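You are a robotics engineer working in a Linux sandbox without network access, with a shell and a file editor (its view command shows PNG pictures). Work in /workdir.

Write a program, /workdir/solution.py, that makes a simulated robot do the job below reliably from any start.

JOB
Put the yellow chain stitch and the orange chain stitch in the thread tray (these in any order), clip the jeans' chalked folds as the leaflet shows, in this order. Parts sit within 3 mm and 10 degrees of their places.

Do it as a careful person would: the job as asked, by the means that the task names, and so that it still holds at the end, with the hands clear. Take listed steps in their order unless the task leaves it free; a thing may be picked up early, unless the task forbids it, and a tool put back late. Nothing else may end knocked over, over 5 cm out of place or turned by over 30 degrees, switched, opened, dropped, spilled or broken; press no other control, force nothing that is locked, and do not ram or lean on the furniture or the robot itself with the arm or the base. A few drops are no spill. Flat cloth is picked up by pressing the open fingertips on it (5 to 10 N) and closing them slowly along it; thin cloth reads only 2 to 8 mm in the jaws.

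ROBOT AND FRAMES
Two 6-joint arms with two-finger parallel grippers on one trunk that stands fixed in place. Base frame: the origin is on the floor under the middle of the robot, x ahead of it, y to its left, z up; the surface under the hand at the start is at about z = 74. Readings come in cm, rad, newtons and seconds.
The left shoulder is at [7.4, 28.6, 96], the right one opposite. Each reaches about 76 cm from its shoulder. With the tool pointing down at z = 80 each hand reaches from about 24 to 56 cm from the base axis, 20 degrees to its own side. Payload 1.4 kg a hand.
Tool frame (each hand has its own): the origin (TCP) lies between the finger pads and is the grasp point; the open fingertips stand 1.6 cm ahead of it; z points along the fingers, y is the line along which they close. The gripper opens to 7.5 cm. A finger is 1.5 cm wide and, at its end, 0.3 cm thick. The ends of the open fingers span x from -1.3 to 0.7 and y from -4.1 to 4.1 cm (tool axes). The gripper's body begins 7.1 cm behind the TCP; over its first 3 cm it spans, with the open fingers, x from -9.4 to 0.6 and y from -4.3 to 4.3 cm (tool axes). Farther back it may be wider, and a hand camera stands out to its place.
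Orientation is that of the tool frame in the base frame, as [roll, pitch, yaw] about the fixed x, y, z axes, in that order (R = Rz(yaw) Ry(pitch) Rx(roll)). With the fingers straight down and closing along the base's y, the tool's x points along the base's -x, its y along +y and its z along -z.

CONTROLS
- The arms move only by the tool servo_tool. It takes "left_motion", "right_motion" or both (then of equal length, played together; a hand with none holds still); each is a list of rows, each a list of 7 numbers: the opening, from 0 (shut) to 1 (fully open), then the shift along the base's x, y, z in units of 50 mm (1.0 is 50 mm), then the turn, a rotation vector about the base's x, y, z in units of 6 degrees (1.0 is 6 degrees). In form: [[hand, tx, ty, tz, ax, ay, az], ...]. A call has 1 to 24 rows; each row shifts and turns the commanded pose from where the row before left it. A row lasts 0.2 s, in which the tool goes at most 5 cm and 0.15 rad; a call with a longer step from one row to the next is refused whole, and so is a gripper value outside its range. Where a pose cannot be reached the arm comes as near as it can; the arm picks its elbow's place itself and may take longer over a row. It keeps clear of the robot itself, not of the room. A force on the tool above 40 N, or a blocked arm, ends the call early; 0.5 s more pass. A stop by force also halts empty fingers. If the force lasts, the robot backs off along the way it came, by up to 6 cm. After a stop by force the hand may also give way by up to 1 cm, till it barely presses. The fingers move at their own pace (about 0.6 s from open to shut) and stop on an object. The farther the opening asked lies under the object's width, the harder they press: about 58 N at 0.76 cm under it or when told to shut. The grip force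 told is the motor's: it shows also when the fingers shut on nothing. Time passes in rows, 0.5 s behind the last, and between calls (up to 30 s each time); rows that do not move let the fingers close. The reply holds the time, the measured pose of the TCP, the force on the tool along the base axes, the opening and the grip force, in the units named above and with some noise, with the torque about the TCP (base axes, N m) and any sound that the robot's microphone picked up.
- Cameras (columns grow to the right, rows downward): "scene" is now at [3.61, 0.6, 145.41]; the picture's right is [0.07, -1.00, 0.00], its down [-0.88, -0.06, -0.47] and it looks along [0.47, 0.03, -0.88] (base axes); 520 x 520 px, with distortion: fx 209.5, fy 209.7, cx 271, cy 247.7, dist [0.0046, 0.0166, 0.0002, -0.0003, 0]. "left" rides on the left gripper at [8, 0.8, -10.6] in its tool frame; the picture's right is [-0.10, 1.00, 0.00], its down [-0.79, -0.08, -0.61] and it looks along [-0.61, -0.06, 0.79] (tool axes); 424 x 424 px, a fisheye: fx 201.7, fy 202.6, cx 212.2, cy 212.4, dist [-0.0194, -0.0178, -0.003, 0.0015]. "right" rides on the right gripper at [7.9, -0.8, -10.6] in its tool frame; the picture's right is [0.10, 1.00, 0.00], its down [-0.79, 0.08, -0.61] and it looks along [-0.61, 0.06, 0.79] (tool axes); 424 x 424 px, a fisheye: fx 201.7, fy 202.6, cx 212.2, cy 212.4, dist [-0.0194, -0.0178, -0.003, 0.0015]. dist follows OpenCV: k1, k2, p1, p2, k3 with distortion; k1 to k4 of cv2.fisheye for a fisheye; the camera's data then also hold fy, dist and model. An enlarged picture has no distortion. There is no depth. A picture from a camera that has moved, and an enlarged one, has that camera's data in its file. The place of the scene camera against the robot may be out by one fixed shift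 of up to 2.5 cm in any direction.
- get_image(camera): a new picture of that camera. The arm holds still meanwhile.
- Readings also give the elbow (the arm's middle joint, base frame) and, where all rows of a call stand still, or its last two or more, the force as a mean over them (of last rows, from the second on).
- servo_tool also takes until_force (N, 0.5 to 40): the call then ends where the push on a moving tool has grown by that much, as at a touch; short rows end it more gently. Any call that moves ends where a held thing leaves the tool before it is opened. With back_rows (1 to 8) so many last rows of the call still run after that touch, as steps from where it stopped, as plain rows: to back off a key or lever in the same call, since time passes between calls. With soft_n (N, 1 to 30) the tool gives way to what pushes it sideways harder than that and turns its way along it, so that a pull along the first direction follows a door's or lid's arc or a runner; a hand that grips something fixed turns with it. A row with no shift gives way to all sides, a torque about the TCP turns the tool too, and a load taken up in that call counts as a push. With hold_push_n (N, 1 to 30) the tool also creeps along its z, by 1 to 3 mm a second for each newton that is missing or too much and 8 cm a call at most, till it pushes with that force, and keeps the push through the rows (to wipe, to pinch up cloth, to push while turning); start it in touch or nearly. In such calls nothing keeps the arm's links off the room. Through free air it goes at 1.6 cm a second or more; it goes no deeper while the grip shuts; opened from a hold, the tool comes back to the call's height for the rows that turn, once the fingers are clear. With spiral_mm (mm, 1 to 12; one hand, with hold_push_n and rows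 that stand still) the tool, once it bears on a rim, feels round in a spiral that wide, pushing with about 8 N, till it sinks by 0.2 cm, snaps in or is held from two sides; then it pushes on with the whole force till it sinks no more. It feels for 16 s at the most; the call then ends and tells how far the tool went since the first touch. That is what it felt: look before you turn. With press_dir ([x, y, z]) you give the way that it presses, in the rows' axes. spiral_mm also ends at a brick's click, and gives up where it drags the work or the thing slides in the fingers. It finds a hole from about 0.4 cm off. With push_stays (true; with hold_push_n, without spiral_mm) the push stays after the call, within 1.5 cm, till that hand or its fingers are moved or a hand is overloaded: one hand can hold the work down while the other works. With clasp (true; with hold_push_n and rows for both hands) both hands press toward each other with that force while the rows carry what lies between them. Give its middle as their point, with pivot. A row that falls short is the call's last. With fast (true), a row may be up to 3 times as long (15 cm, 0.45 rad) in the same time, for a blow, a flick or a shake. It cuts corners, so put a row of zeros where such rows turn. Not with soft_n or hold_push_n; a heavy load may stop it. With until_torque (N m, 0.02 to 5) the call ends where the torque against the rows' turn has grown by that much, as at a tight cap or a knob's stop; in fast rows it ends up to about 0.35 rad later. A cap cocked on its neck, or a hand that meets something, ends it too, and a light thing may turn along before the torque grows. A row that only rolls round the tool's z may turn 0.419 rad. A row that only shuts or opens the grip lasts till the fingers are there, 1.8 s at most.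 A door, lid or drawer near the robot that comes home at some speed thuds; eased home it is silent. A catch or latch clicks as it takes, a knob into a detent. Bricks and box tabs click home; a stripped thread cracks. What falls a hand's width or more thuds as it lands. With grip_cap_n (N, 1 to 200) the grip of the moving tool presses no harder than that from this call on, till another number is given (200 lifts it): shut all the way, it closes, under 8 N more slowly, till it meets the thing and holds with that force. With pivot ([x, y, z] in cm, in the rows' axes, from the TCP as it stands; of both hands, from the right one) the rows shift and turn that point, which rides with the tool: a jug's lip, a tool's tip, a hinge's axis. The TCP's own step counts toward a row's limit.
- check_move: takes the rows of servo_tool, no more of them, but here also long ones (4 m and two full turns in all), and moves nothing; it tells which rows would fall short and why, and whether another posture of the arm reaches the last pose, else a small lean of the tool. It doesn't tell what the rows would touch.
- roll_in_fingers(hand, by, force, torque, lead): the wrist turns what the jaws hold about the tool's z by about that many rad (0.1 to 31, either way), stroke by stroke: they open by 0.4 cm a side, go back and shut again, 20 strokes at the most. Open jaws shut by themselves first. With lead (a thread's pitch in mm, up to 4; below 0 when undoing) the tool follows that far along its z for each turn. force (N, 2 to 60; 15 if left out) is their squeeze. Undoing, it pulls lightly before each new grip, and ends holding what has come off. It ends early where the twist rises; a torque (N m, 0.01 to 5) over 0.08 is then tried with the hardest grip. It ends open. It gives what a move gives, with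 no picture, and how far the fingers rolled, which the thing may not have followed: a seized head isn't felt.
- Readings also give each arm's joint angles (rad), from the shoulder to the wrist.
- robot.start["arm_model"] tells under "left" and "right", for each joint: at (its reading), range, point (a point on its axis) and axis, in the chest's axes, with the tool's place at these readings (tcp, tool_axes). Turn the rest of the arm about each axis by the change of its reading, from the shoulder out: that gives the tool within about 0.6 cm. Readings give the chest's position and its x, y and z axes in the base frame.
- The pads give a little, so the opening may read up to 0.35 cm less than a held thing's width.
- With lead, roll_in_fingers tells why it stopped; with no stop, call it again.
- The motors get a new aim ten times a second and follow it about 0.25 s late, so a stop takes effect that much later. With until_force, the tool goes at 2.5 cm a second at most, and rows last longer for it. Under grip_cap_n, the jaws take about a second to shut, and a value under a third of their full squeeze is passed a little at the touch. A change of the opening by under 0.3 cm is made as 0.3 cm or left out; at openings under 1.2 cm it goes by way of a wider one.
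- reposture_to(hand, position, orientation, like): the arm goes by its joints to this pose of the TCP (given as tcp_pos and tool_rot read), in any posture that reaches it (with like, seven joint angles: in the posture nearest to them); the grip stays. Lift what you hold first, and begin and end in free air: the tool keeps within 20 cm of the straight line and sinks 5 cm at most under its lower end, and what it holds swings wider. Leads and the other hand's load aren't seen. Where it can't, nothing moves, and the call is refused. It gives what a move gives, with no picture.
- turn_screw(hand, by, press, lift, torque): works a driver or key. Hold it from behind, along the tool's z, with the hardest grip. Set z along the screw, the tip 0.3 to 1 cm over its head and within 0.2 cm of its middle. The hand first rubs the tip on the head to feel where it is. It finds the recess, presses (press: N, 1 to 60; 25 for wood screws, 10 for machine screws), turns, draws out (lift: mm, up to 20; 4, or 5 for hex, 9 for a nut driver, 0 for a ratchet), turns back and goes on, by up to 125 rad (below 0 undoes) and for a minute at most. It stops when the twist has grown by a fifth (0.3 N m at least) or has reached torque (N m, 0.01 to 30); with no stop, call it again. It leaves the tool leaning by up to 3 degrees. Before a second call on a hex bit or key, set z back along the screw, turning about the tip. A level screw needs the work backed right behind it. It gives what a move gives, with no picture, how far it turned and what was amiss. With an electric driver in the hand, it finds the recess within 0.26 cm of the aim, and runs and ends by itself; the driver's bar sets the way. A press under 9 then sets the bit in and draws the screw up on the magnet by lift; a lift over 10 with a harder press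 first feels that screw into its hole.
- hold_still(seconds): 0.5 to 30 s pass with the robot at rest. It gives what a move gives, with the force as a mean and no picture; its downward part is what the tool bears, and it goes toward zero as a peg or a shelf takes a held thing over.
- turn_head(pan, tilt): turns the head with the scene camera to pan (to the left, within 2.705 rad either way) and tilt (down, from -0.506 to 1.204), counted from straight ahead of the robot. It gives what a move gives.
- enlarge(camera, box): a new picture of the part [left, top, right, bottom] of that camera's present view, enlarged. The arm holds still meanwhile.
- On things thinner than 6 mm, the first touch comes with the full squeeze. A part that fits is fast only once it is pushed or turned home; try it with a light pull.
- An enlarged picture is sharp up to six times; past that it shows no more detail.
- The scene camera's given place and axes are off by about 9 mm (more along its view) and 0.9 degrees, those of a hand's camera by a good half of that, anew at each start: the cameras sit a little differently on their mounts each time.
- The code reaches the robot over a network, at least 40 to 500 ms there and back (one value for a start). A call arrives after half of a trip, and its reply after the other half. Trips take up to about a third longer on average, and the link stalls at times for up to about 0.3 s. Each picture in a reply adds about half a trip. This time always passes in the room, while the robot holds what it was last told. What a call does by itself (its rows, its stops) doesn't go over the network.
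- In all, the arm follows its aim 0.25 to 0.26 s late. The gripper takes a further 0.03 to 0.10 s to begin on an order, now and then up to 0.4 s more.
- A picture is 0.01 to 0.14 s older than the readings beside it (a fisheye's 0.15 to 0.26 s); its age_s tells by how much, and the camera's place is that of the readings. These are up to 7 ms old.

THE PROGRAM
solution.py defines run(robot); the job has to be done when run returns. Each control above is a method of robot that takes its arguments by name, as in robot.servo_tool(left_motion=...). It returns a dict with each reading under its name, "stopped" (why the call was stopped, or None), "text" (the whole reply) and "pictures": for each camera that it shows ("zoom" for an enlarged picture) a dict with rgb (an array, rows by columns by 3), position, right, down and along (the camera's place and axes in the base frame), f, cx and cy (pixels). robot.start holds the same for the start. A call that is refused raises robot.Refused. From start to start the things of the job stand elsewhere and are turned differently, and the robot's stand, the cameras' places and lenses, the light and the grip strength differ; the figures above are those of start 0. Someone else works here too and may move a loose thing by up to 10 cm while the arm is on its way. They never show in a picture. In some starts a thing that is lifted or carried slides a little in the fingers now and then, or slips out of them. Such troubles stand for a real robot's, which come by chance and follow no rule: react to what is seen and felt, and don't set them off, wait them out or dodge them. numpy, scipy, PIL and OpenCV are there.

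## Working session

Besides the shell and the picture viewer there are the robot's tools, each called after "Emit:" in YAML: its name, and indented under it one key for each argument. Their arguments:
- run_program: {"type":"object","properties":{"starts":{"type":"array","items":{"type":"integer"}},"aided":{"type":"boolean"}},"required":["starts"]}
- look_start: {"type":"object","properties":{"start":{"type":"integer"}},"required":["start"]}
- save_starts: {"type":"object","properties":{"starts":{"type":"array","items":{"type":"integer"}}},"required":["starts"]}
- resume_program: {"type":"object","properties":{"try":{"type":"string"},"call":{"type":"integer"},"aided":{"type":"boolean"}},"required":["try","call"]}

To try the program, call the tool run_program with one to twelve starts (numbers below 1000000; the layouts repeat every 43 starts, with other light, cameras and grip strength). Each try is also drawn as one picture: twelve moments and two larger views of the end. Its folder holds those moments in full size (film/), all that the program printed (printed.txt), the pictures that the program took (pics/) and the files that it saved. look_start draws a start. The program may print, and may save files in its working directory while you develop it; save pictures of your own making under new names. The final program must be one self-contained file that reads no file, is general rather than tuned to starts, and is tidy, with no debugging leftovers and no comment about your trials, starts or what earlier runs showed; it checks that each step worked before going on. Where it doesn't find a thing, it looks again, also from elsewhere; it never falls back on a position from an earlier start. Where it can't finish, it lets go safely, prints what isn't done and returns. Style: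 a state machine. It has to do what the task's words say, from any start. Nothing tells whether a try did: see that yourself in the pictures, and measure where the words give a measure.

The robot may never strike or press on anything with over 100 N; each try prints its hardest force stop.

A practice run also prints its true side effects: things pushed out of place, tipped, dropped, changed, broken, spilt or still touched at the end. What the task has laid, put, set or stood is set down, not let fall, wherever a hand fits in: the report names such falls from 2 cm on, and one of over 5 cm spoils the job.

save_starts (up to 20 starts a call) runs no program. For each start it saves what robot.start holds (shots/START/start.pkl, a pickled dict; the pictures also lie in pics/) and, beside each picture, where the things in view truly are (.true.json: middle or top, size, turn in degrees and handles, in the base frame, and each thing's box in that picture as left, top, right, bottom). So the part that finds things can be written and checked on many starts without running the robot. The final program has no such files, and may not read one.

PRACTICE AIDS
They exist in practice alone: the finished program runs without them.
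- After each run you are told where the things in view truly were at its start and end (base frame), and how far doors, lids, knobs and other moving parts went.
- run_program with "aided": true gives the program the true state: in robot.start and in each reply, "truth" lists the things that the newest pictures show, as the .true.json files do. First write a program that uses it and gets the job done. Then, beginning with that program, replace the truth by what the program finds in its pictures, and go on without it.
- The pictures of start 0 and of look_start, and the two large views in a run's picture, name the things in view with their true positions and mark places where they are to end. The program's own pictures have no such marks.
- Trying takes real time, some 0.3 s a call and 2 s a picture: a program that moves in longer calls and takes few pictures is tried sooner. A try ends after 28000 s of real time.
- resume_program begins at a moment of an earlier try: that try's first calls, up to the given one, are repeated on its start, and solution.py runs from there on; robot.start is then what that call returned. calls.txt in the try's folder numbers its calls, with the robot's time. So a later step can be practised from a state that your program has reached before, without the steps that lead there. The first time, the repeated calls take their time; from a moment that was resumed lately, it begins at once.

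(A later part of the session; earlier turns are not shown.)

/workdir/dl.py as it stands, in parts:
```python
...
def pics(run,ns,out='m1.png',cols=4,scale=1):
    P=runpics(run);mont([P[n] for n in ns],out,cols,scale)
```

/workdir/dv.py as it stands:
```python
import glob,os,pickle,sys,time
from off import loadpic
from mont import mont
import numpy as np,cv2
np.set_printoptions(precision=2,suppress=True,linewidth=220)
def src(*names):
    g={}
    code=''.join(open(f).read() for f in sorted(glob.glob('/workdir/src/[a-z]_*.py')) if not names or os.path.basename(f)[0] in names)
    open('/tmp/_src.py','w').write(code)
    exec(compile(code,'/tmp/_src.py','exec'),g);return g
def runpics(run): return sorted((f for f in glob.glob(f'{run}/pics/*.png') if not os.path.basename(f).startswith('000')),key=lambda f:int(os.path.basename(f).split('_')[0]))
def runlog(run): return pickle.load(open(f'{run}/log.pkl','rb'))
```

Emit:
run_program:
  starts: [1,2,3,6]
  aided: true

```text
start 1: the program ran to its end; ended at 842 s after 595 calls; force stops 0; side effects: none; picture: runs/022_start1/film.png
truly, at the start (base frame, cm): tray top [50.5, 21.0, 75.3], turned 0.0 degrees; red fold clip middle [40.5, -34.0, 77.2], turned 0.0 degrees; red fold clip middle [45.5, -34.0, 77.2], turned 0.0 degrees; red fold clip middle [50.5, -34.0, 77.2], turned 0.0 degrees; red fold clip middle [55.5, -34.0, 77.2], turned 0.0 degrees; red fold clip middle [60.5, -34.0, 77.2], turned 0.0 degrees; green dart clip middle [46.8, -48.7, 75.8], turned -22.0 degrees; green dart clip middle [52.9, -38.4, 76.7], turned 166.0 degrees; green dart clip middle [41.1, -50.4, 75.8], turned -2.0 degrees; green dart clip middle [59.8, -47.9, 74.6], turned -53.0 degrees; jeans on the padded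 form middle [50.5, -10.5, 77.2], turned -90.0 degrees; unpicking board middle [50.5, -9.0, 75.0], turned -90.0 degrees; thread tray middle [50.5, 21.0, 76.0], turned 0.0 degrees
truly, at the end (base frame, cm): yellow chain stitch middle [51.3, 23.1, 75.4]; tray top [50.5, 21.0, 75.3], turned 0.0 degrees; orange chain stitch middle [50.8, 20.2, 75.4]; red fold clip middle [50.5, 3.1, 80.0], turned 90.0 degrees; red fold clip middle [50.5, -1.2, 80.0], turned 91.0 degrees; red fold clip middle [50.5, -5.3, 80.0], turned 90.0 degrees; red fold clip middle [50.5, -9.5, 80.0], turned 91.0 degrees; red fold clip middle [50.5, -13.8, 80.0], turned 90.0 degrees; green dart clip middle [58.3, 3.1, 79.5], turned -90.0 degrees; green dart clip middle [42.7, 3.1, 79.5], turned -90.0 degrees; green dart clip middle [58.3, -1.7, 79.5], turned 90.0 degrees; green dart clip middle [42.7, -1.6, 79.5], turned 91.0 degrees; thread tray middle [50.5, 21.0, 76.0], turned 0.0 degrees

start 2: the program ran to its end; ended at 784 s after 535 calls; force stops 0; side effects: none; picture: runs/022_start2/film.png
truly, at the start (base frame, cm): tray top [45.5, 26.0, 75.3], turned 0.0 degrees; red fold clip middle [35.5, -29.0, 77.2], turned 0.0 degrees; red fold clip middle [40.5, -29.0, 77.2], turned 0.0 degrees; red fold clip middle [45.5, -29.0, 77.2], turned 0.0 degrees; red fold clip middle [50.5, -29.0, 77.2], turned 0.0 degrees; red fold clip middle [55.5, -29.0, 77.2], turned 0.0 degrees; green dart clip middle [34.4, -42.1, 75.8], turned -72.0 degrees; green dart clip middle [44.2, -50.4, 75.8], turned -91.0 degrees; green dart clip middle [40.1, -48.8, 75.8], turned 152.0 degrees; green dart clip middle [47.9, -42.9, 74.6], turned 176.0 degrees; jeans on the padded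 form middle [45.5, -5.5, 77.2], turned -90.0 degrees; unpicking board middle [45.5, -4.0, 75.0], turned -90.0 degrees; thread tray middle [45.5, 26.0, 76.0], turned 0.0 degrees
truly, at the end (base frame, cm): yellow chain stitch middle [44.9, 27.7, 75.4]; tray top [45.5, 26.0, 75.3], turned 0.0 degrees; orange chain stitch middle [45.3, 27.2, 75.4]; red fold clip middle [45.5, -8.7, 80.0], turned 90.0 degrees; red fold clip middle [45.5, -0.3, 80.0], turned 90.0 degrees; red fold clip middle [45.5, 3.8, 80.0], turned 90.0 degrees; red fold clip middle [45.5, 8.1, 80.0], turned 90.0 degrees; red fold clip middle [45.5, -4.5, 80.0], turned 91.0 degrees; green dart clip middle [37.8, 8.3, 79.5], turned 90.0 degrees; green dart clip middle [53.3, 8.3, 79.5], turned -89.0 degrees; green dart clip middle [53.3, 3.4, 79.5], turned -90.0 degrees; green dart clip middle [37.8, 3.4, 79.5], turned -90.0 degrees; thread tray middle [45.5, 26.0, 76.0], turned 0.0 degrees

start 3: the program ran to its end; ended at 888 s after 475 calls; force stops 0; side effects: none; picture: runs/022_start3/film.png
truly, at the start (base frame, cm): tray top [45.5, 31.0, 75.3], turned 0.0 degrees; red fold clip middle [35.5, -24.0, 77.2], turned 0.0 degrees; red fold clip middle [40.5, -24.0, 77.2], turned 0.0 degrees; red fold clip middle [45.5, -24.0, 77.2], turned 0.0 degrees; red fold clip middle [50.5, -24.0, 77.2], turned 0.0 degrees; red fold clip middle [55.5, -24.0, 77.2], turned 0.0 degrees; green dart clip middle [30.5, -30.5, 76.7], turned -110.0 degrees; green dart clip middle [55.6, -28.2, 76.7], turned 43.0 degrees; green dart clip middle [30.3, -35.8, 76.7], turned -18.0 degrees; green dart clip middle [33.9, -28.4, 76.7], turned -52.0 degrees; jeans on the padded form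 middle [45.5, -0.5, 77.2], turned -90.0 degrees; unpicking board middle [45.5, 1.0, 75.0], turned -90.0 degrees; thread tray middle [45.5, 31.0, 76.0], turned 0.0 degrees
truly, at the end (base frame, cm): yellow chain stitch middle [46.8, 32.8, 75.4]; tray top [45.5, 31.0, 75.3], turned 0.0 degrees; orange chain stitch middle [44.7, 32.8, 75.4]; red fold clip middle [35.5, -24.0, 77.2], turned 0.0 degrees; red fold clip middle [45.5, 13.0, 80.0], turned 90.0 degrees; red fold clip middle [45.5, 4.6, 80.0], turned 90.0 degrees; red fold clip middle [45.5, 8.9, 80.0], turned 90.0 degrees; red fold clip middle [45.5, 0.5, 80.0], turned 90.0 degrees; green dart clip middle [30.5, -30.5, 76.7], turned -110.0 degrees; green dart clip middle [55.6, -28.2, 76.7], turned 43.0 degrees; green dart clip middle [30.3, -35.8, 76.7], turned -18.0 degrees; green dart clip middle [33.9, -28.4, 76.7], turned -52.0 degrees; thread tray middle [45.5, 31.0, 76.0], turned 0.0 degrees
Stopping: could not clip mark 5
Not done: no red clip sits right at the mark at x = 0.0, y = -4.8 cm.
Not done: no green clip sits right at the mark at x = 7.8, y = 12.2 cm.
Not done: no green clip sits right at the mark at x = 7.8, y = 7.3 cm.
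Not done: no green clip sits right at the mark at x = -7.8, y = 12.2 cm.
Not done: no green clip sits right at the mark at x = -7.8, y = 7.3 cm.

start 6: the program ran to its end; ended at 783 s after 575 calls; force stops 0; side effects: none; picture: runs/022_start6/film.png
truly, at the start (base frame, cm): yellow chain stitch middle [34.1, -3.9, 77.5]; tray top [35.5, 21.0, 75.3], turned 0.0 degrees; red fold clip middle [25.5, -34.0, 77.2], turned 0.0 degrees; red fold clip middle [30.5, -34.0, 77.2], turned 0.0 degrees; red fold clip middle [35.5, -34.0, 77.2], turned 0.0 degrees; red fold clip middle [40.5, -34.0, 77.2], turned 0.0 degrees; red fold clip middle [45.5, -34.0, 77.2], turned 0.0 degrees; green dart clip middle [21.4, -42.8, 76.7], turned 14.0 degrees; green dart clip middle [33.9, -48.6, 74.6], turned 66.0 degrees; green dart clip middle [48.5, -36.6, 76.7], turned 65.0 degrees; green dart clip middle [38.3, -38.8, 76.7], turned -10.0 degrees; jeans on the padded form middle [35.5, -10.5, 77.2], turned -90.0 degrees; unpicking board middle [35.5, -9.0, 75.0], turned -90.0 degrees; thread tray middle [35.5, 21.0, 76.0], turned 0.0 degrees; taking-in leaflet middle [66.2, -15.9, 87.3], turned -92.0 degrees
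truly, at the end (base frame, cm): yellow chain stitch middle [35.2, 20.8, 75.4]; tray top [35.5, 21.0, 75.3], turned 0.0 degrees; orange chain stitch middle [35.1, 20.9, 75.4]; red fold clip middle [35.6, -13.7, 80.0], turned 90.0 degrees; red fold clip middle [35.6, -9.5, 80.0], turned 90.0 degrees; red fold clip middle [35.5, -5.2, 80.0], turned 90.0 degrees; red fold clip middle [35.5, -1.1, 80.0], turned 90.0 degrees; red fold clip middle [35.5, 3.0, 80.0], turned 90.0 degrees; green dart clip middle [27.7, 3.1, 79.5], turned 90.0 degrees; green dart clip middle [27.7, -1.6, 79.5], turned 90.0 degrees; green dart clip middle [43.3, 3.4, 79.5], turned 90.0 degrees; green dart clip middle [43.3, -1.5, 79.5], turned 90.0 degrees; thread tray middle [35.5, 21.0, 76.0], turned 0.0 degrees; small blue jeans middle [59.9, 43.4, 77.0], its own corners (two of the hem, then the upper outer ends) [[59.2, 44.5, 74.2], [51.5, 43.7, 74.6], [49.6, 38.0, 75.6], [59.3, 49.3, 80.1]], the middle of its top edge [60.2, 42.2, 77.6], 22% lying open; jeans on the padded form middle [35.5, -10.5, 77.2], turned -90.0 degrees; unpicking board middle [35.5, -9.0, 75.0], turned -90.0 degrees
```

```bash
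cd /workdir && for s in 1 2 6; do echo == $s; grep -E "CHECK|EXC|!!|FAILED" runs/022_start$s/log.txt | cut -c1-200; done
```

```text
== 1
188   CHECK red [-0.01 12.06 79.94] S88/4 m0.94 placed 1 TRUE [ 0.  12.1 80. ] yaw 90 tilt 0
222   CHECK red [-0.03  7.71 79.93] S92/1 m0.96 placed 2 TRUE [ 0.   7.7 80. ] yaw 91 tilt 0
261   CHECK red [ 0.01  3.64 79.94] S90/0 m0.98 placed 3 TRUE [ 0.   3.7 80. ] yaw 90 tilt 0
296   CHECK red [ 0.   -0.54 79.98] S89/0 m0.98 placed 4 TRUE [ 0.  -0.5 80. ] yaw 91 tilt 0
339   CHECK red [ 0.   -4.84 79.98] S89/0 m0.98 placed 5 TRUE [ 0.  -4.8 80. ] yaw 90 tilt 0
375   CHECK green [-11.46   1.02  79.44] S30/2 m0.96 placed 5 TRUE [-11.5   1.   79.5] yaw 32 tilt 0
413   CHECK green [ 7.79 12.15 79.54] S-86/2 m0.89 placed 6 TRUE [ 7.8 12.1 79.5] yaw -90 tilt 0
431   look right pics [167, 168] FAILED pred [0. 0. 0. 0. 0. 0.] tries 7
448   CHECK green [ 7.84  7.26 79.44] S91/2 m0.95 placed 7 TRUE [ 7.8  7.3 79.5] yaw 90 tilt 0
486   CHECK green [-7.75 12.42 79.4 ] S88/1 m0.88 placed 7 TRUE [-7.8 12.4 79.5] yaw -90 tilt 0
522   CHECK green [-7.73 12.14 79.46] S89/2 m0.91 placed 8 TRUE [-7.8 12.1 79.5] yaw -90 tilt 0
557   CHECK green [-11.27   0.85  79.51] S61/1 m0.80 placed 8 TRUE [-11.3   0.9  79.5] yaw 60 tilt 0
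592   CHECK green [-7.73  7.36 79.43] S90/1 m0.96 placed 9 TRUE [-7.8  7.4 79.5] yaw 91 tilt 0
== 2
94   look left pics [36] FAILED pred [0. 0. 0. 0. 0. 0.] tries 7
184   CHECK red [ 0.03 12.1  80.03] S90/3 m0.95 placed 1 TRUE [ 0.  12.1 80. ] yaw 90 tilt 0
225   CHECK red [-0.04  7.79 80.  ] S91/1 m0.97 placed 2 TRUE [ 0.   7.8 80. ] yaw 90 tilt 0
261   CHECK red [ 0.04  3.7  79.98] S89/0 m0.98 placed 3 TRUE [ 0.   3.7 80. ] yaw 90 tilt 0
301   CHECK red [-0.   -0.57 80.01] S89/1 m0.97 placed 4 TRUE [ 0.  -0.6 80. ] yaw 91 tilt 0
308    !! stopped in row 4 (right hand): the held thing left the tool; the commanded pose is now the measured one ['stopped in row 4 (right hand): the held thing left the tool; the commanded pose is n
308   EXC Blocked('stopped in row 4 (right hand): the held thing left the tool; the commanded pose is now the measured one')
353   CHECK red [ 0.01 -4.76 80.02] S89/1 m0.97 placed 5 TRUE [ 0.  -4.8 80. ] yaw 90 tilt 0
395   CHECK green [ 7.88 12.31 79.43] S90/4 m0.89 placed 6 TRUE [ 7.8 12.3 79.5] yaw -88 tilt 0
429   CHECK green [ 7.83  7.4  79.46] S-90/0 m0.96 placed 7 TRUE [ 7.8  7.4 79.5] yaw -90 tilt 0
469   CHECK green [-7.73 12.34 79.43] S-90/2 m0.90 placed 8 TRUE [-7.7 12.3 79.5] yaw 90 tilt 0
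500   CHECK green [ -6.03 -12.83  79.45] S62/1 m0.96 placed 8 TRUE [ -6.1 -12.9  79.5] yaw -120 tilt 0
532   CHECK green [-7.73  7.35 79.45] S91/0 m0.97 placed 9 TRUE [-7.7  7.4 79.5] yaw -90 tilt 0
== 6
89   look left pics [36] FAILED pred [0. 0. 0. 0. 0. 0.] tries 7
132   look right pics [58, 59] FAILED pred [0. 0. 0. 0. 0. 0.] tries 7
178   CHECK red [ 0.04 12.16 79.89] S89/2 m0.94 placed 0 TRUE [ 0.  12.2 80. ] yaw 90 tilt 0
215   CHECK red [-0.02 11.98 80.  ] S89/2 m0.95 placed 1 TRUE [ 0.  11.9 80. ] yaw 90 tilt 0
250   CHECK red [ 0.05  7.87 79.97] S91/1 m0.98 placed 2 TRUE [ 0.   7.9 80. ] yaw 90 tilt 0
287   CHECK red [ 0.06  3.71 79.94] S90/0 m0.99 placed 3 TRUE [ 0.   3.8 80. ] yaw 90 tilt 0
322   CHECK red [ 0.05 -0.52 79.97] S90/0 m0.98 placed 4 TRUE [ 0.  -0.5 80. ] yaw 90 tilt 0
341   look right pics [139, 140] FAILED pred [0. 0. 0. 0. 0. 0.] tries 7
353   look right pics [143, 144] FAILED pred [0. 0. 0. 0. 0. 0.] tries 7
358   CHECK red [ 0.09 -4.75 79.91] S89/1 m0.98 placed 5 TRUE [ 0.1 -4.7 80. ] yaw 90 tilt 0
395   CHECK green [ 7.83 12.33 79.4 ] S88/2 m0.88 placed 6 TRUE [ 7.8 12.4 79.5] yaw 90 tilt 0
429   CHECK green [ 7.84  7.41 79.46] S89/1 m0.97 placed 7 TRUE [ 7.8  7.4 79.5] yaw 90 tilt 0
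433   look right pics [176, 177] FAILED pred [0. 0. 0. 0. 0. 0.] tries 7
465   CHECK green [-7.73 12.35 79.45] S89/2 m0.92 placed 7 TRUE [-7.8 12.4 79.5] yaw 91 tilt 0
501   CHECK green [-7.72 12.06 79.48] S90/1 m0.97 placed 8 TRUE [-7.8 12.1 79.5] yaw 90 tilt 0
538   CHECK green [ 11.19 -12.93  79.43] S30/0 m0.94 placed 8 TRUE [ 11.2 -13.   79.5] yaw 30 tilt 0
572   CHECK green [-7.73  7.39 79.47] S89/1 m0.82 placed 9 TRUE [-7.8  7.4 79.5] yaw 90 tilt 0
```

```bash
cd /workdir && grep -n "CHECK" runs/022_start3/log.txt | cut -c1-200; tail -90 runs/022_start3/log.txt | cut -c1-220
```

```text
101:177   CHECK red [ 0.03 12.21 79.91] S89/3 m0.92 placed 0 TRUE [ 0.  12.2 80. ] yaw 90 tilt 0
122:216   CHECK red [-0.02 11.97 80.05] S87/4 m0.95 placed 1 TRUE [ 0. 12. 80.] yaw 90 tilt 0
143:254   CHECK red [ 0.03  7.89 79.98] S89/1 m0.95 placed 2 TRUE [ 0.   7.9 80. ] yaw 90 tilt 0
164:288   CHECK red [ 0.01  3.62 79.98] S90/0 m0.97 placed 3 TRUE [ 0.   3.6 80. ] yaw 90 tilt 0
185:328   CHECK red [ 0.02 -0.51 79.97] S89/0 m0.98 placed 4 TRUE [ 0.  -0.5 80. ] yaw 90 tilt 0
393 find_clips t=716
397   overview [170, 171, 172]
397   unseen red [ -9.95 -24.98  77.2 ] S-177/0 m0.92 TRUE [-10.  -25.   77.2] yaw 0 tilt 0
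397 inspect_clips t=722
401   look right pics [173, 174] OK pred [ 0.05 -0.04 -0.02 -0.06 -0.01 -0.13] tries 1
401   best 1 red [-10.02 -24.97  77.2 ] S3/0 m0.73 TRUE [-10.  -25.   77.2] yaw 0 tilt 0
401   best 4 red [ -9.99 -24.96  77.2 ] S2/0 m0.83 TRUE [-10.  -25.   77.2] yaw 0 tilt 0
401 inspect_clips t=732
401 choose_clip t=732
401   grasp right [-10.12 -24.97  79.45] h2 t12 w 1.1 cost 2.1 cpu 0.1
401 reach_clip t=732
405   look right pics [175, 176] OK pred [-0.03  0.05  0.    0.04  0.01  0.1 ] tries 1
405   hover red [-10.07 -24.96  77.2 ] S2/0 m0.43 TRUE [-10.  -25.   77.2] yaw 0 tilt 0
405 find_clips t=741
409   overview [177, 178, 179]
409   unseen red [ -9.95 -24.98  77.2 ] S-177/0 m0.92 TRUE [-10.  -25.   77.2] yaw 0 tilt 0
409 inspect_clips t=746
413   look right pics [180, 181] OK pred [ 0.02 -0.06  0.01 -0.04 -0.02 -0.14] tries 1
413   best 1 red [-10.02 -24.97  77.2 ] S2/0 m0.72 TRUE [-10.  -25.   77.2] yaw 0 tilt 0
413   best 4 red [ -9.99 -24.96  77.2 ] S1/0 m0.83 TRUE [-10.  -25.   77.2] yaw 0 tilt 0
413 inspect_clips t=757
413 choose_clip t=757
413   grasp right [-10.13 -24.97  79.45] h1 t12 w 1.1 cost 2.1 cpu 0.1
413 reach_clip t=757
417   look right pics [182, 183] OK pred [-0.02  0.01 -0.01  0.03  0.    0.11] tries 1
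417   hover red [-10.07 -24.95  77.2 ] S2/0 m0.49 TRUE [-10.  -25.   77.2] yaw 0 tilt 0
417 find_clips t=765
421   overview [184, 185, 186]
421   unseen red [ -9.95 -24.98  77.2 ] S-178/0 m0.92 TRUE [-10.  -25.   77.2] yaw 0 tilt 0
421 inspect_clips t=770
425   look right pics [187, 188] OK pred [ 0.04 -0.02 -0.01 -0.    0.05 -0.13] tries 1
425   best 1 red [-10.03 -24.97  77.2 ] S3/0 m0.67 TRUE [-10.  -25.   77.2] yaw 0 tilt 0
425   best 4 red [ -9.99 -24.96  77.2 ] S2/0 m0.80 TRUE [-10.  -25.   77.2] yaw 0 tilt 0
425 inspect_clips t=781
425 choose_clip t=781
425   grasp right [-10.12 -24.97  79.45] h2 t12 w 1.1 cost 2.1 cpu 0.1
425 reach_clip t=781
430   look right pics [189, 190] OK pred [-0.01  0.03  0.    0.03  0.06  0.18] tries 1
430   hover red [-10.07 -24.96  77.2 ] S2/0 m0.44 TRUE [-10.  -25.   77.2] yaw 0 tilt 0
430 find_clips t=790
434   overview [191, 192, 193]
434   unseen red [ -9.94 -24.98  77.2 ] S-177/0 m0.92 TRUE [-10.  -25.   77.2] yaw 0 tilt 0
434 inspect_clips t=796
438   look right pics [194, 195] OK pred [ 0.01 -0.04  0.02  0.03  0.03 -0.19] tries 1
438   best 1 red [-10.03 -24.97  77.2 ] S3/0 m0.70 TRUE [-10.  -25.   77.2] yaw 0 tilt 0
438   best 4 red [ -9.99 -24.97  77.2 ] S1/0 m0.81 TRUE [-10.  -25.   77.2] yaw 0 tilt 0
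438 inspect_clips t=807
438 choose_clip t=807
438   grasp right [-10.12 -24.97  79.45] h1 t12 w 1.1 cost 2.1 cpu 0.1
438 reach_clip t=807
442   look right pics [196, 197] OK pred [-0.01  0.06  0.    0.04 -0.01  0.18] tries 1
442   hover red [-10.06 -24.97  77.2 ] S2/0 m0.39 TRUE [-10.  -25.   77.2] yaw 0 tilt 0
442 find_clips t=815
446   overview [198, 199, 200]
446   unseen red [ -9.94 -24.99  77.2 ] S-177/0 m0.92 TRUE [-10.  -25.   77.2] yaw 0 tilt 0
446 inspect_clips t=820
450   look right pics [201, 202] OK pred [ 0.02 -0.04  0.    0.01 -0.01 -0.22] tries 1
450   best 1 red [-10.03 -24.97  77.2 ] S3/0 m0.67 TRUE [-10.  -25.   77.2] yaw 0 tilt 0
450   best 4 red [-10.   -24.97  77.2 ] S2/0 m0.80 TRUE [-10.  -25.   77.2] yaw 0 tilt 0
450 inspect_clips t=831
450 choose_clip t=831
450   grasp right [-10.13 -24.97  79.45] h2 t12 w 1.1 cost 2.1 cpu 0.1
450 reach_clip t=831
454   look right pics [203, 204] OK pred [-0.01  0.06 -0.02  0.04  0.03  0.3 ] tries 1
454   hover red [-10.07 -24.96  77.2 ] S2/0 m0.47 TRUE [-10.  -25.   77.2] yaw 0 tilt 0
454 find_clips t=839
458   overview [205, 206, 207]
458   unseen red [ -9.95 -24.98  77.2 ] S-177/0 m0.92 TRUE [-10.  -25.   77.2] yaw 0 tilt 0
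458 inspect_clips t=844
462   look right pics [208, 209] OK pred [ 0.02 -0.05  0.01 -0.07  0.01 -0.17] tries 1
462   best 1 red [-10.03 -24.97  77.2 ] S3/0 m0.68 TRUE [-10.  -25.   77.2] yaw 0 tilt 0
462   best 4 red [-10.   -24.96  77.2 ] S2/0 m0.81 TRUE [-10.  -25.   77.2] yaw 0 tilt 0
462 inspect_clips t=855
462 choose_clip t=855
462   grasp right [-10.13 -24.97  79.45] h2 t12 w 1.1 cost 2.1 cpu 0.1
462 reach_clip t=855
466   look right pics [210, 211] OK pred [-0.02  0.06 -0.01  0.01 -0.04  0.18] tries 1
466   hover red [-10.07 -24.96  77.2 ] S2/0 m0.45 TRUE [-10.  -25.   77.2] yaw 0 tilt 0
466 find_clips t=864
470   overview [212, 213, 214]
470   unseen red [ -9.95 -24.98  77.2 ] S-177/0 m0.92 TRUE [-10.  -25.   77.2] yaw 0 tilt 0
470 inspect_clips t=869
474   look right pics [215, 216] OK pred [ 0.05 -0.05  0.04 -0.01  0.03 -0.15] tries 1
474   best 1 red [-10.03 -24.97  77.2 ] S3/0 m0.65 TRUE [-10.  -25.   77.2] yaw 0 tilt 0
474   best 4 red [-10.   -24.97  77.2 ] S2/0 m0.79 TRUE [-10.  -25.   77.2] yaw 0 tilt 0
474 inspect_clips t=880
474 choose_clip t=880
474   EXC Stuck('could not clip mark 5')
474 give_up t=880
475 END t=888 cpu 120
```

```bash
cd /workdir && cat dl.py | head -50; ls runs/022_start3/pics | sed -n 1,5p; sed -n 186,200p runs/022_start3/log.txt | cut -c1-200; cat mont.py
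```

```text
from dv import *
globals().update(src())
def load(run):
    P=runpics(run);LOG=pickle.load(open(run+'/log.pkl','rb'))
    def views(e):
        V=[View(loadpic(P[n]),e['pose']) for n in e['n']]
        if 'w' in e:
            for v in V: v.hide_hand(e['w'],e['eye'])
        return V
    return LOG,views
def ortho(v,x0,x1,y0,y1,z,res):
    X=lattice(np.arange(x1,x0,-res),np.arange(y1,y0,-res),(z,)).reshape(len(np.arange(x1,x0,-res)),-1,3)
    return np.clip(sample(v.rgb,v.project(X.reshape(-1,3))).reshape(X.shape)[...,::-1],0,255).astype(np.uint8).copy()
def pics(run,ns,out='m1.png',cols=4,scale=1):
    P=runpics(run);mont([P[n] for n in ns],out,cols,scale)
000_left.json
000_left.png
000_right.json
000_right.png
000_scene.json
328 choose_clip t=586
328   grasp right [-10.11 -24.98  79.45] h2 t12 w 1.1 cost 2.1 cpu 0.1
328 reach_clip t=586
332   look right pics [133, 134] OK pred [ 0.03  0.02  0.01  0.06 -0.   -0.09] tries 1
332   hover red [-10.07 -24.96  77.2 ] S2/0 m0.47 TRUE [-10.  -25.   77.2] yaw 0 tilt 0
332 find_clips t=594
336   overview [135, 136, 137]
336   unseen red [ -9.95 -24.99  77.2 ] S-177/0 m0.92 TRUE [-10.  -25.   77.2] yaw 0 tilt 0
336 inspect_clips t=600
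340   look right pics [138, 139] OK pred [ 0.03 -0.    0.02  0.03 -0.   -0.07] tries 1
340   best 1 red [-10.03 -24.97  77.2 ] S3/0 m0.67 TRUE [-10.  -25.   77.2] yaw 0 tilt 0
340   best 4 red [ -9.99 -24.97  77.2 ] S2/0 m0.80 TRUE [-10.  -25.   77.2] yaw 0 tilt 0
340 inspect_clips t=610
340 choose_clip t=610
340   grasp right [-10.12 -24.97  79.45] h2 t12 w 1.1 cost 2.1 cpu 0.1
import sys,cv2,numpy as np
def mont(files,out,cols=3,scale=1.0,label=True):
    ims=[]
    for f in files:
        im=cv2.imread(f) if isinstance(f,str) else f
        if scale!=1: im=cv2.resize(im,None,fx=scale,fy=scale,interpolation=cv2.INTER_CUBIC if scale>1 else cv2.INTER_AREA)
        im=im.copy()
        if label and isinstance(f,str): cv2.putText(im,f.split('/')[-1][:-4],(3,14),0,0.5,(0,255,255),1)
        ims.append(im)
    h=max(i.shape[0] for i in ims); w=max(i.shape[1] for i in ims)
    rows=(len(ims)+cols-1)//cols
    M=np.zeros((rows*h,min(cols,len(ims))*w,3),np.uint8)
    for k,i in enumerate(ims):
        M[k//cols*h:k//cols*h+i.shape[0],k%cols*w:k%cols*w+i.shape[1]]=i
    cv2.imwrite(out,M)
if __name__=='__main__':
    mont(sys.argv[4:],sys.argv[1],int(sys.argv[2]),float(sys.argv[3]))
```

```bash
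cd /workdir && cat dv.py t15.py | head -70; cat t19.py; python -c "
from dl import *
pics('runs/022_start3',[133,134,135,138,139],cols=3)"
```

```text
import glob,os,pickle,sys,time
from off import loadpic
from mont import mont
import numpy as np,cv2
np.set_printoptions(precision=2,suppress=True,linewidth=220)
def src(*names):
    g={}
    code=''.join(open(f).read() for f in sorted(glob.glob('/workdir/src/[a-z]_*.py')) if not names or os.path.basename(f)[0] in names)
    open('/tmp/_src.py','w').write(code)
    exec(compile(code,'/tmp/_src.py','exec'),g);return g
def runpics(run): return sorted((f for f in glob.glob(f'{run}/pics/*.png') if not os.path.basename(f).startswith('000')),key=lambda f:int(os.path.basename(f).split('_')[0]))
def runlog(run): return pickle.load(open(f'{run}/log.pkl','rb'))
from dl import *
def wire(im,v,c,col):
    P=v.project(c.corners())
    for a in range(8):
        for b in(1,2,4):
            if a&b==0: cv2.line(im,tuple((P[a]*8).astype(int)),tuple((P[a|b]*8).astype(int)),col,1,cv2.LINE_AA,3)
def bgr(v,g=1.): return np.clip(v.rgb[...,::-1]*g,0,255).astype(np.uint8).copy()
if __name__=='__main__':
  LOG,views=load('runs/018_start0');ims=[];ev=[]
  for call,col in((157,'red'),(255,'red'),(480,'green'),(510,'green')):
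    e=[e for e in LOG if e['call']>=call and e['state']=='aim_clip'][0];v=views(e)[1]
    c=Clip(col,v.pose@inverse(e['eye'])@e['held']);im=bgr(v);wire(im,v,c,(0,255,255));ims.append(im)
    F=ClipFinder([v],col,Terrain(e['frames'],e['base']),[Clip(*k) for k in e['clips']])
    im=cv2.cvtColor(((F.evidence[0]+1)*127).astype(np.uint8),cv2.COLOR_GRAY2BGR);wire(im,v,c,(0,0,255));ev.append(im)
  mont(ims+ev,'m1.png',4,.9)
from t15 import *
import sys
LOG,views=load(sys.argv[1]);ims=[];ev=[];col=sys.argv[2]
for call in map(int,sys.argv[3:]):
    e=[e for e in LOG if e['call']>=call][0];v=views(e)[-1]
    F=ClipFinder([v],col,Terrain(e['frames'],e['base']),[])
    ims.append(bgr(v));ev.append(cv2.cvtColor(((F.evidence[0]+1)*127).astype(np.uint8),cv2.COLOR_GRAY2BGR))
mont(ims+ev,'m1.png',len(ims),.75)
```

View /workdir/m1.png

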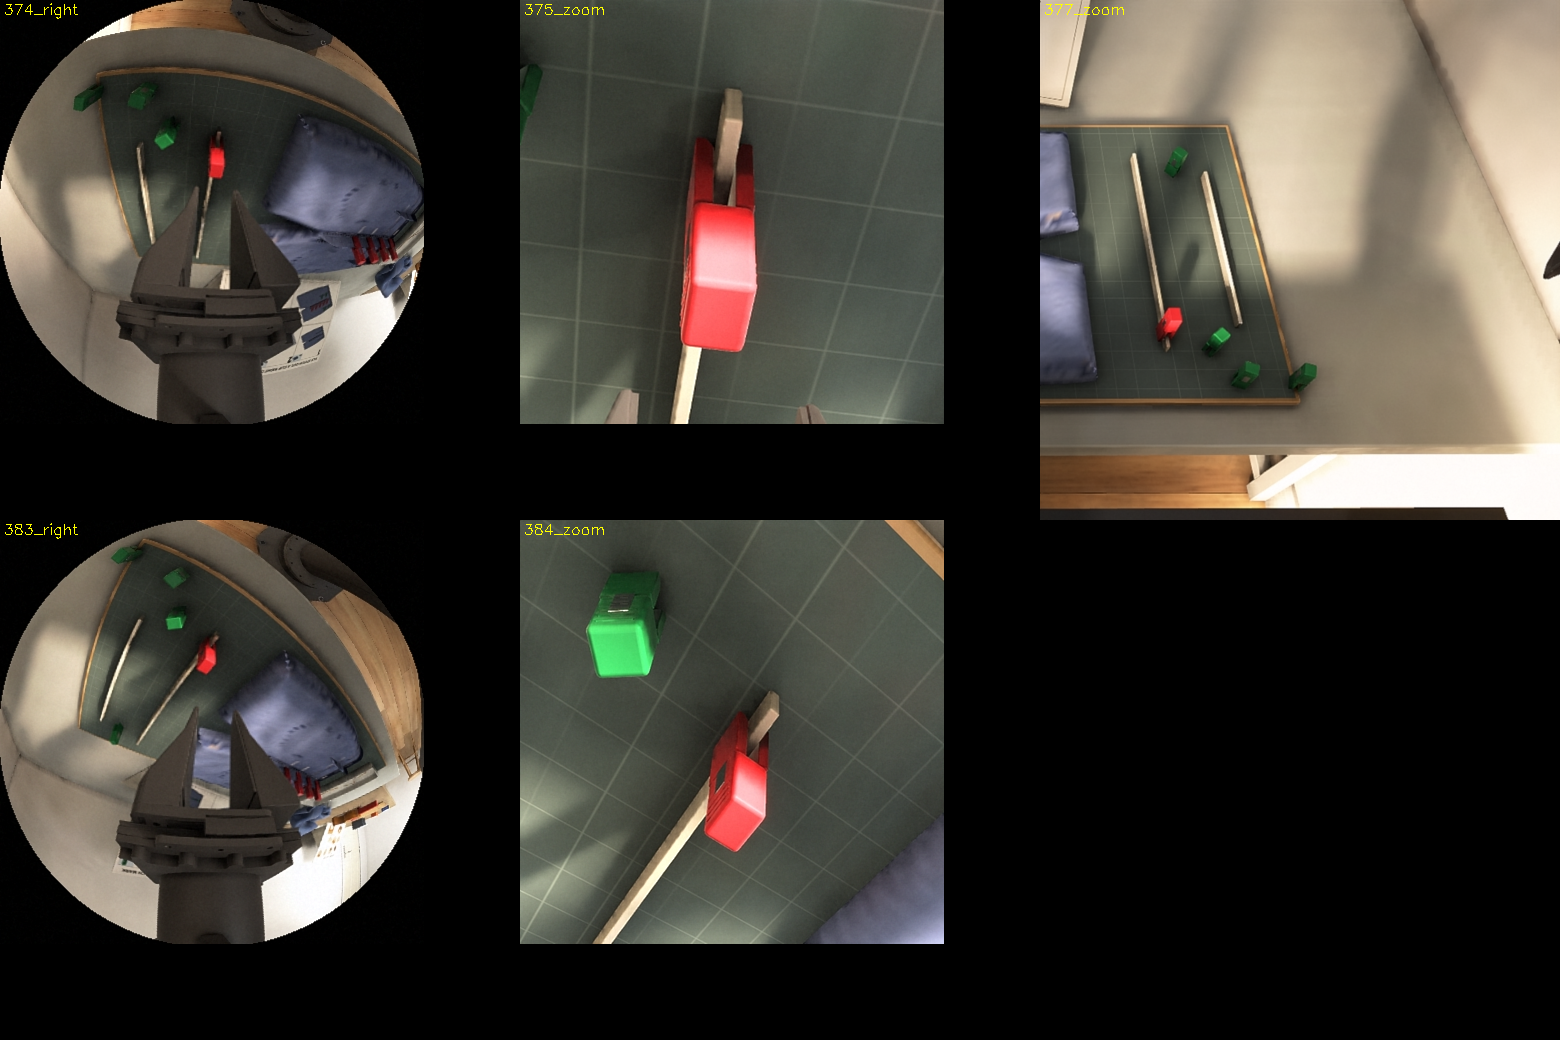

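```bash
cd /workdir && awk '$1>=301 && $1<=353' runs/022_start2/log.txt | cut -c1-260; grep -i -E "slip|drop|fell|fall" runs/022_start2/*.txt | head; ls runs/022_start2
```

```text
301   overview [117, 118, 119]
301   CHECK red [-0.   -0.57 80.01] S89/1 m0.97 placed 4 TRUE [ 0.  -0.6 80. ] yaw 91 tilt 0
301 choose_clip t=460
301   grasp right [-10.12 -24.96  79.45] h3 t12 w 1.1 cost 2.0 cpu 0.1
301 reach_clip t=460
305   look right pics [120, 121] OK pred [ 0.06  0.01  0.01  0.08  0.04 -0.09] tries 1
305   hover red [-10.08 -24.94  77.2 ] S3/0 m0.95 TRUE [-10.  -25.   77.2] yaw 0 tilt 0
305 grip_clip t=467
307   grip 0 -> 1.06 [-10.21 -24.93  79.43] h3 t12
307 carry_clip t=471
308    !! stopped in row 4 (right hand): the held thing left the tool; the commanded pose is now the measured one ['stopped in row 4 (right hand): the held thing left the tool; the commanded pose is now the measured one']
308   EXC Blocked('stopped in row 4 (right hand): the held thing left the tool; the commanded pose is now the measured one')
308 recover t=473
308 let_go t=473
309   grip 1.4 -> 1.4 [-10.48 -24.89  84.54] h3 t11
310 find_clips t=476
314   overview [122, 123, 124]
314   unseen red [-10.32 -24.94  77.2 ] S169/0 m0.86 TRUE [-10.3 -25.   77.2] yaw 2 tilt 0
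314 inspect_clips t=479
318   look right pics [125, 126] OK pred [ 0.05  0.    0.02  0.04 -0.05 -0.06] tries 1
318   best 1 red [-10.36 -24.95  77.2 ] S5/0 m0.93 TRUE [-10.3 -25.   77.2] yaw 2 tilt 0
318 inspect_clips t=488
318 choose_clip t=488
318   grasp right [-10.49 -24.96  79.45] h5 t12 w 1.1 cost 2.0 cpu 0.1
318 reach_clip t=488
322   look right pics [127, 128] OK pred [ 0.03  0.09 -0.02  0.06  0.02  0.23] tries 1
322   hover red [-10.42 -24.93  77.2 ] S5/0 m0.94 TRUE [-10.3 -25.   77.2] yaw 2 tilt 0
322 grip_clip t=492
324   grip 0 -> 1.08 [-10.68 -24.91  79.43] h4 t12
324 carry_clip t=498
326   goal red [ 0.   -4.84 80.  ] S90/0 m1.00
326 feed_clip t=505
329   look right pics [129, 130] OK pred [ 0.01  0.   -0.   -0.07 -0.    0.03] tries 1
330   held [-0.02 -0.    2.2 ] change [ 0.    0.15  0.08  0.29 -0.    0.  ] red [-0.13 -5.04 82.68] S89/1 m0.97 TRUE [-0.1 -5.  82.6] yaw 90 tilt 1
334 set_clip t=512
337   look right pics [132, 133] OK pred [0.01 0.   0.   0.01 0.   0.02] tries 1
338   held [-0.01 -0.    2.24] change [ 0.    0.   -0.04 -0.19  0.   -0.  ] red [-0.1  -4.8  80.49] S90/1 m0.97 TRUE [ 0.  -4.8 80.5] yaw 90 tilt 1
343 release_clip t=519
344   grip 2.5 -> 2.46 [-0.08 -5.23 81.91] h90 t11
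345 check_clip t=523
348   look right pics [136, 137] OK pred [ 0.02  0.02 -0.02 -0.02 -0.    0.1 ] tries 1
353   overview [138, 139, 140]
353   CHECK red [ 0.01 -4.76 80.02] S89/1 m0.97 placed 5 TRUE [ 0.  -4.8 80. ] yaw 90 tilt 0
353 choose_clip t=532
353   grasp right [ -1.88 -46.35  77.4 ] h4 t36 w 1.3 cost 5.0 cpu 0.3
353 reach_clip t=532
calls.txt
film
film.png
log.pkl
log.txt
pics
printed.txt
solution.py
```

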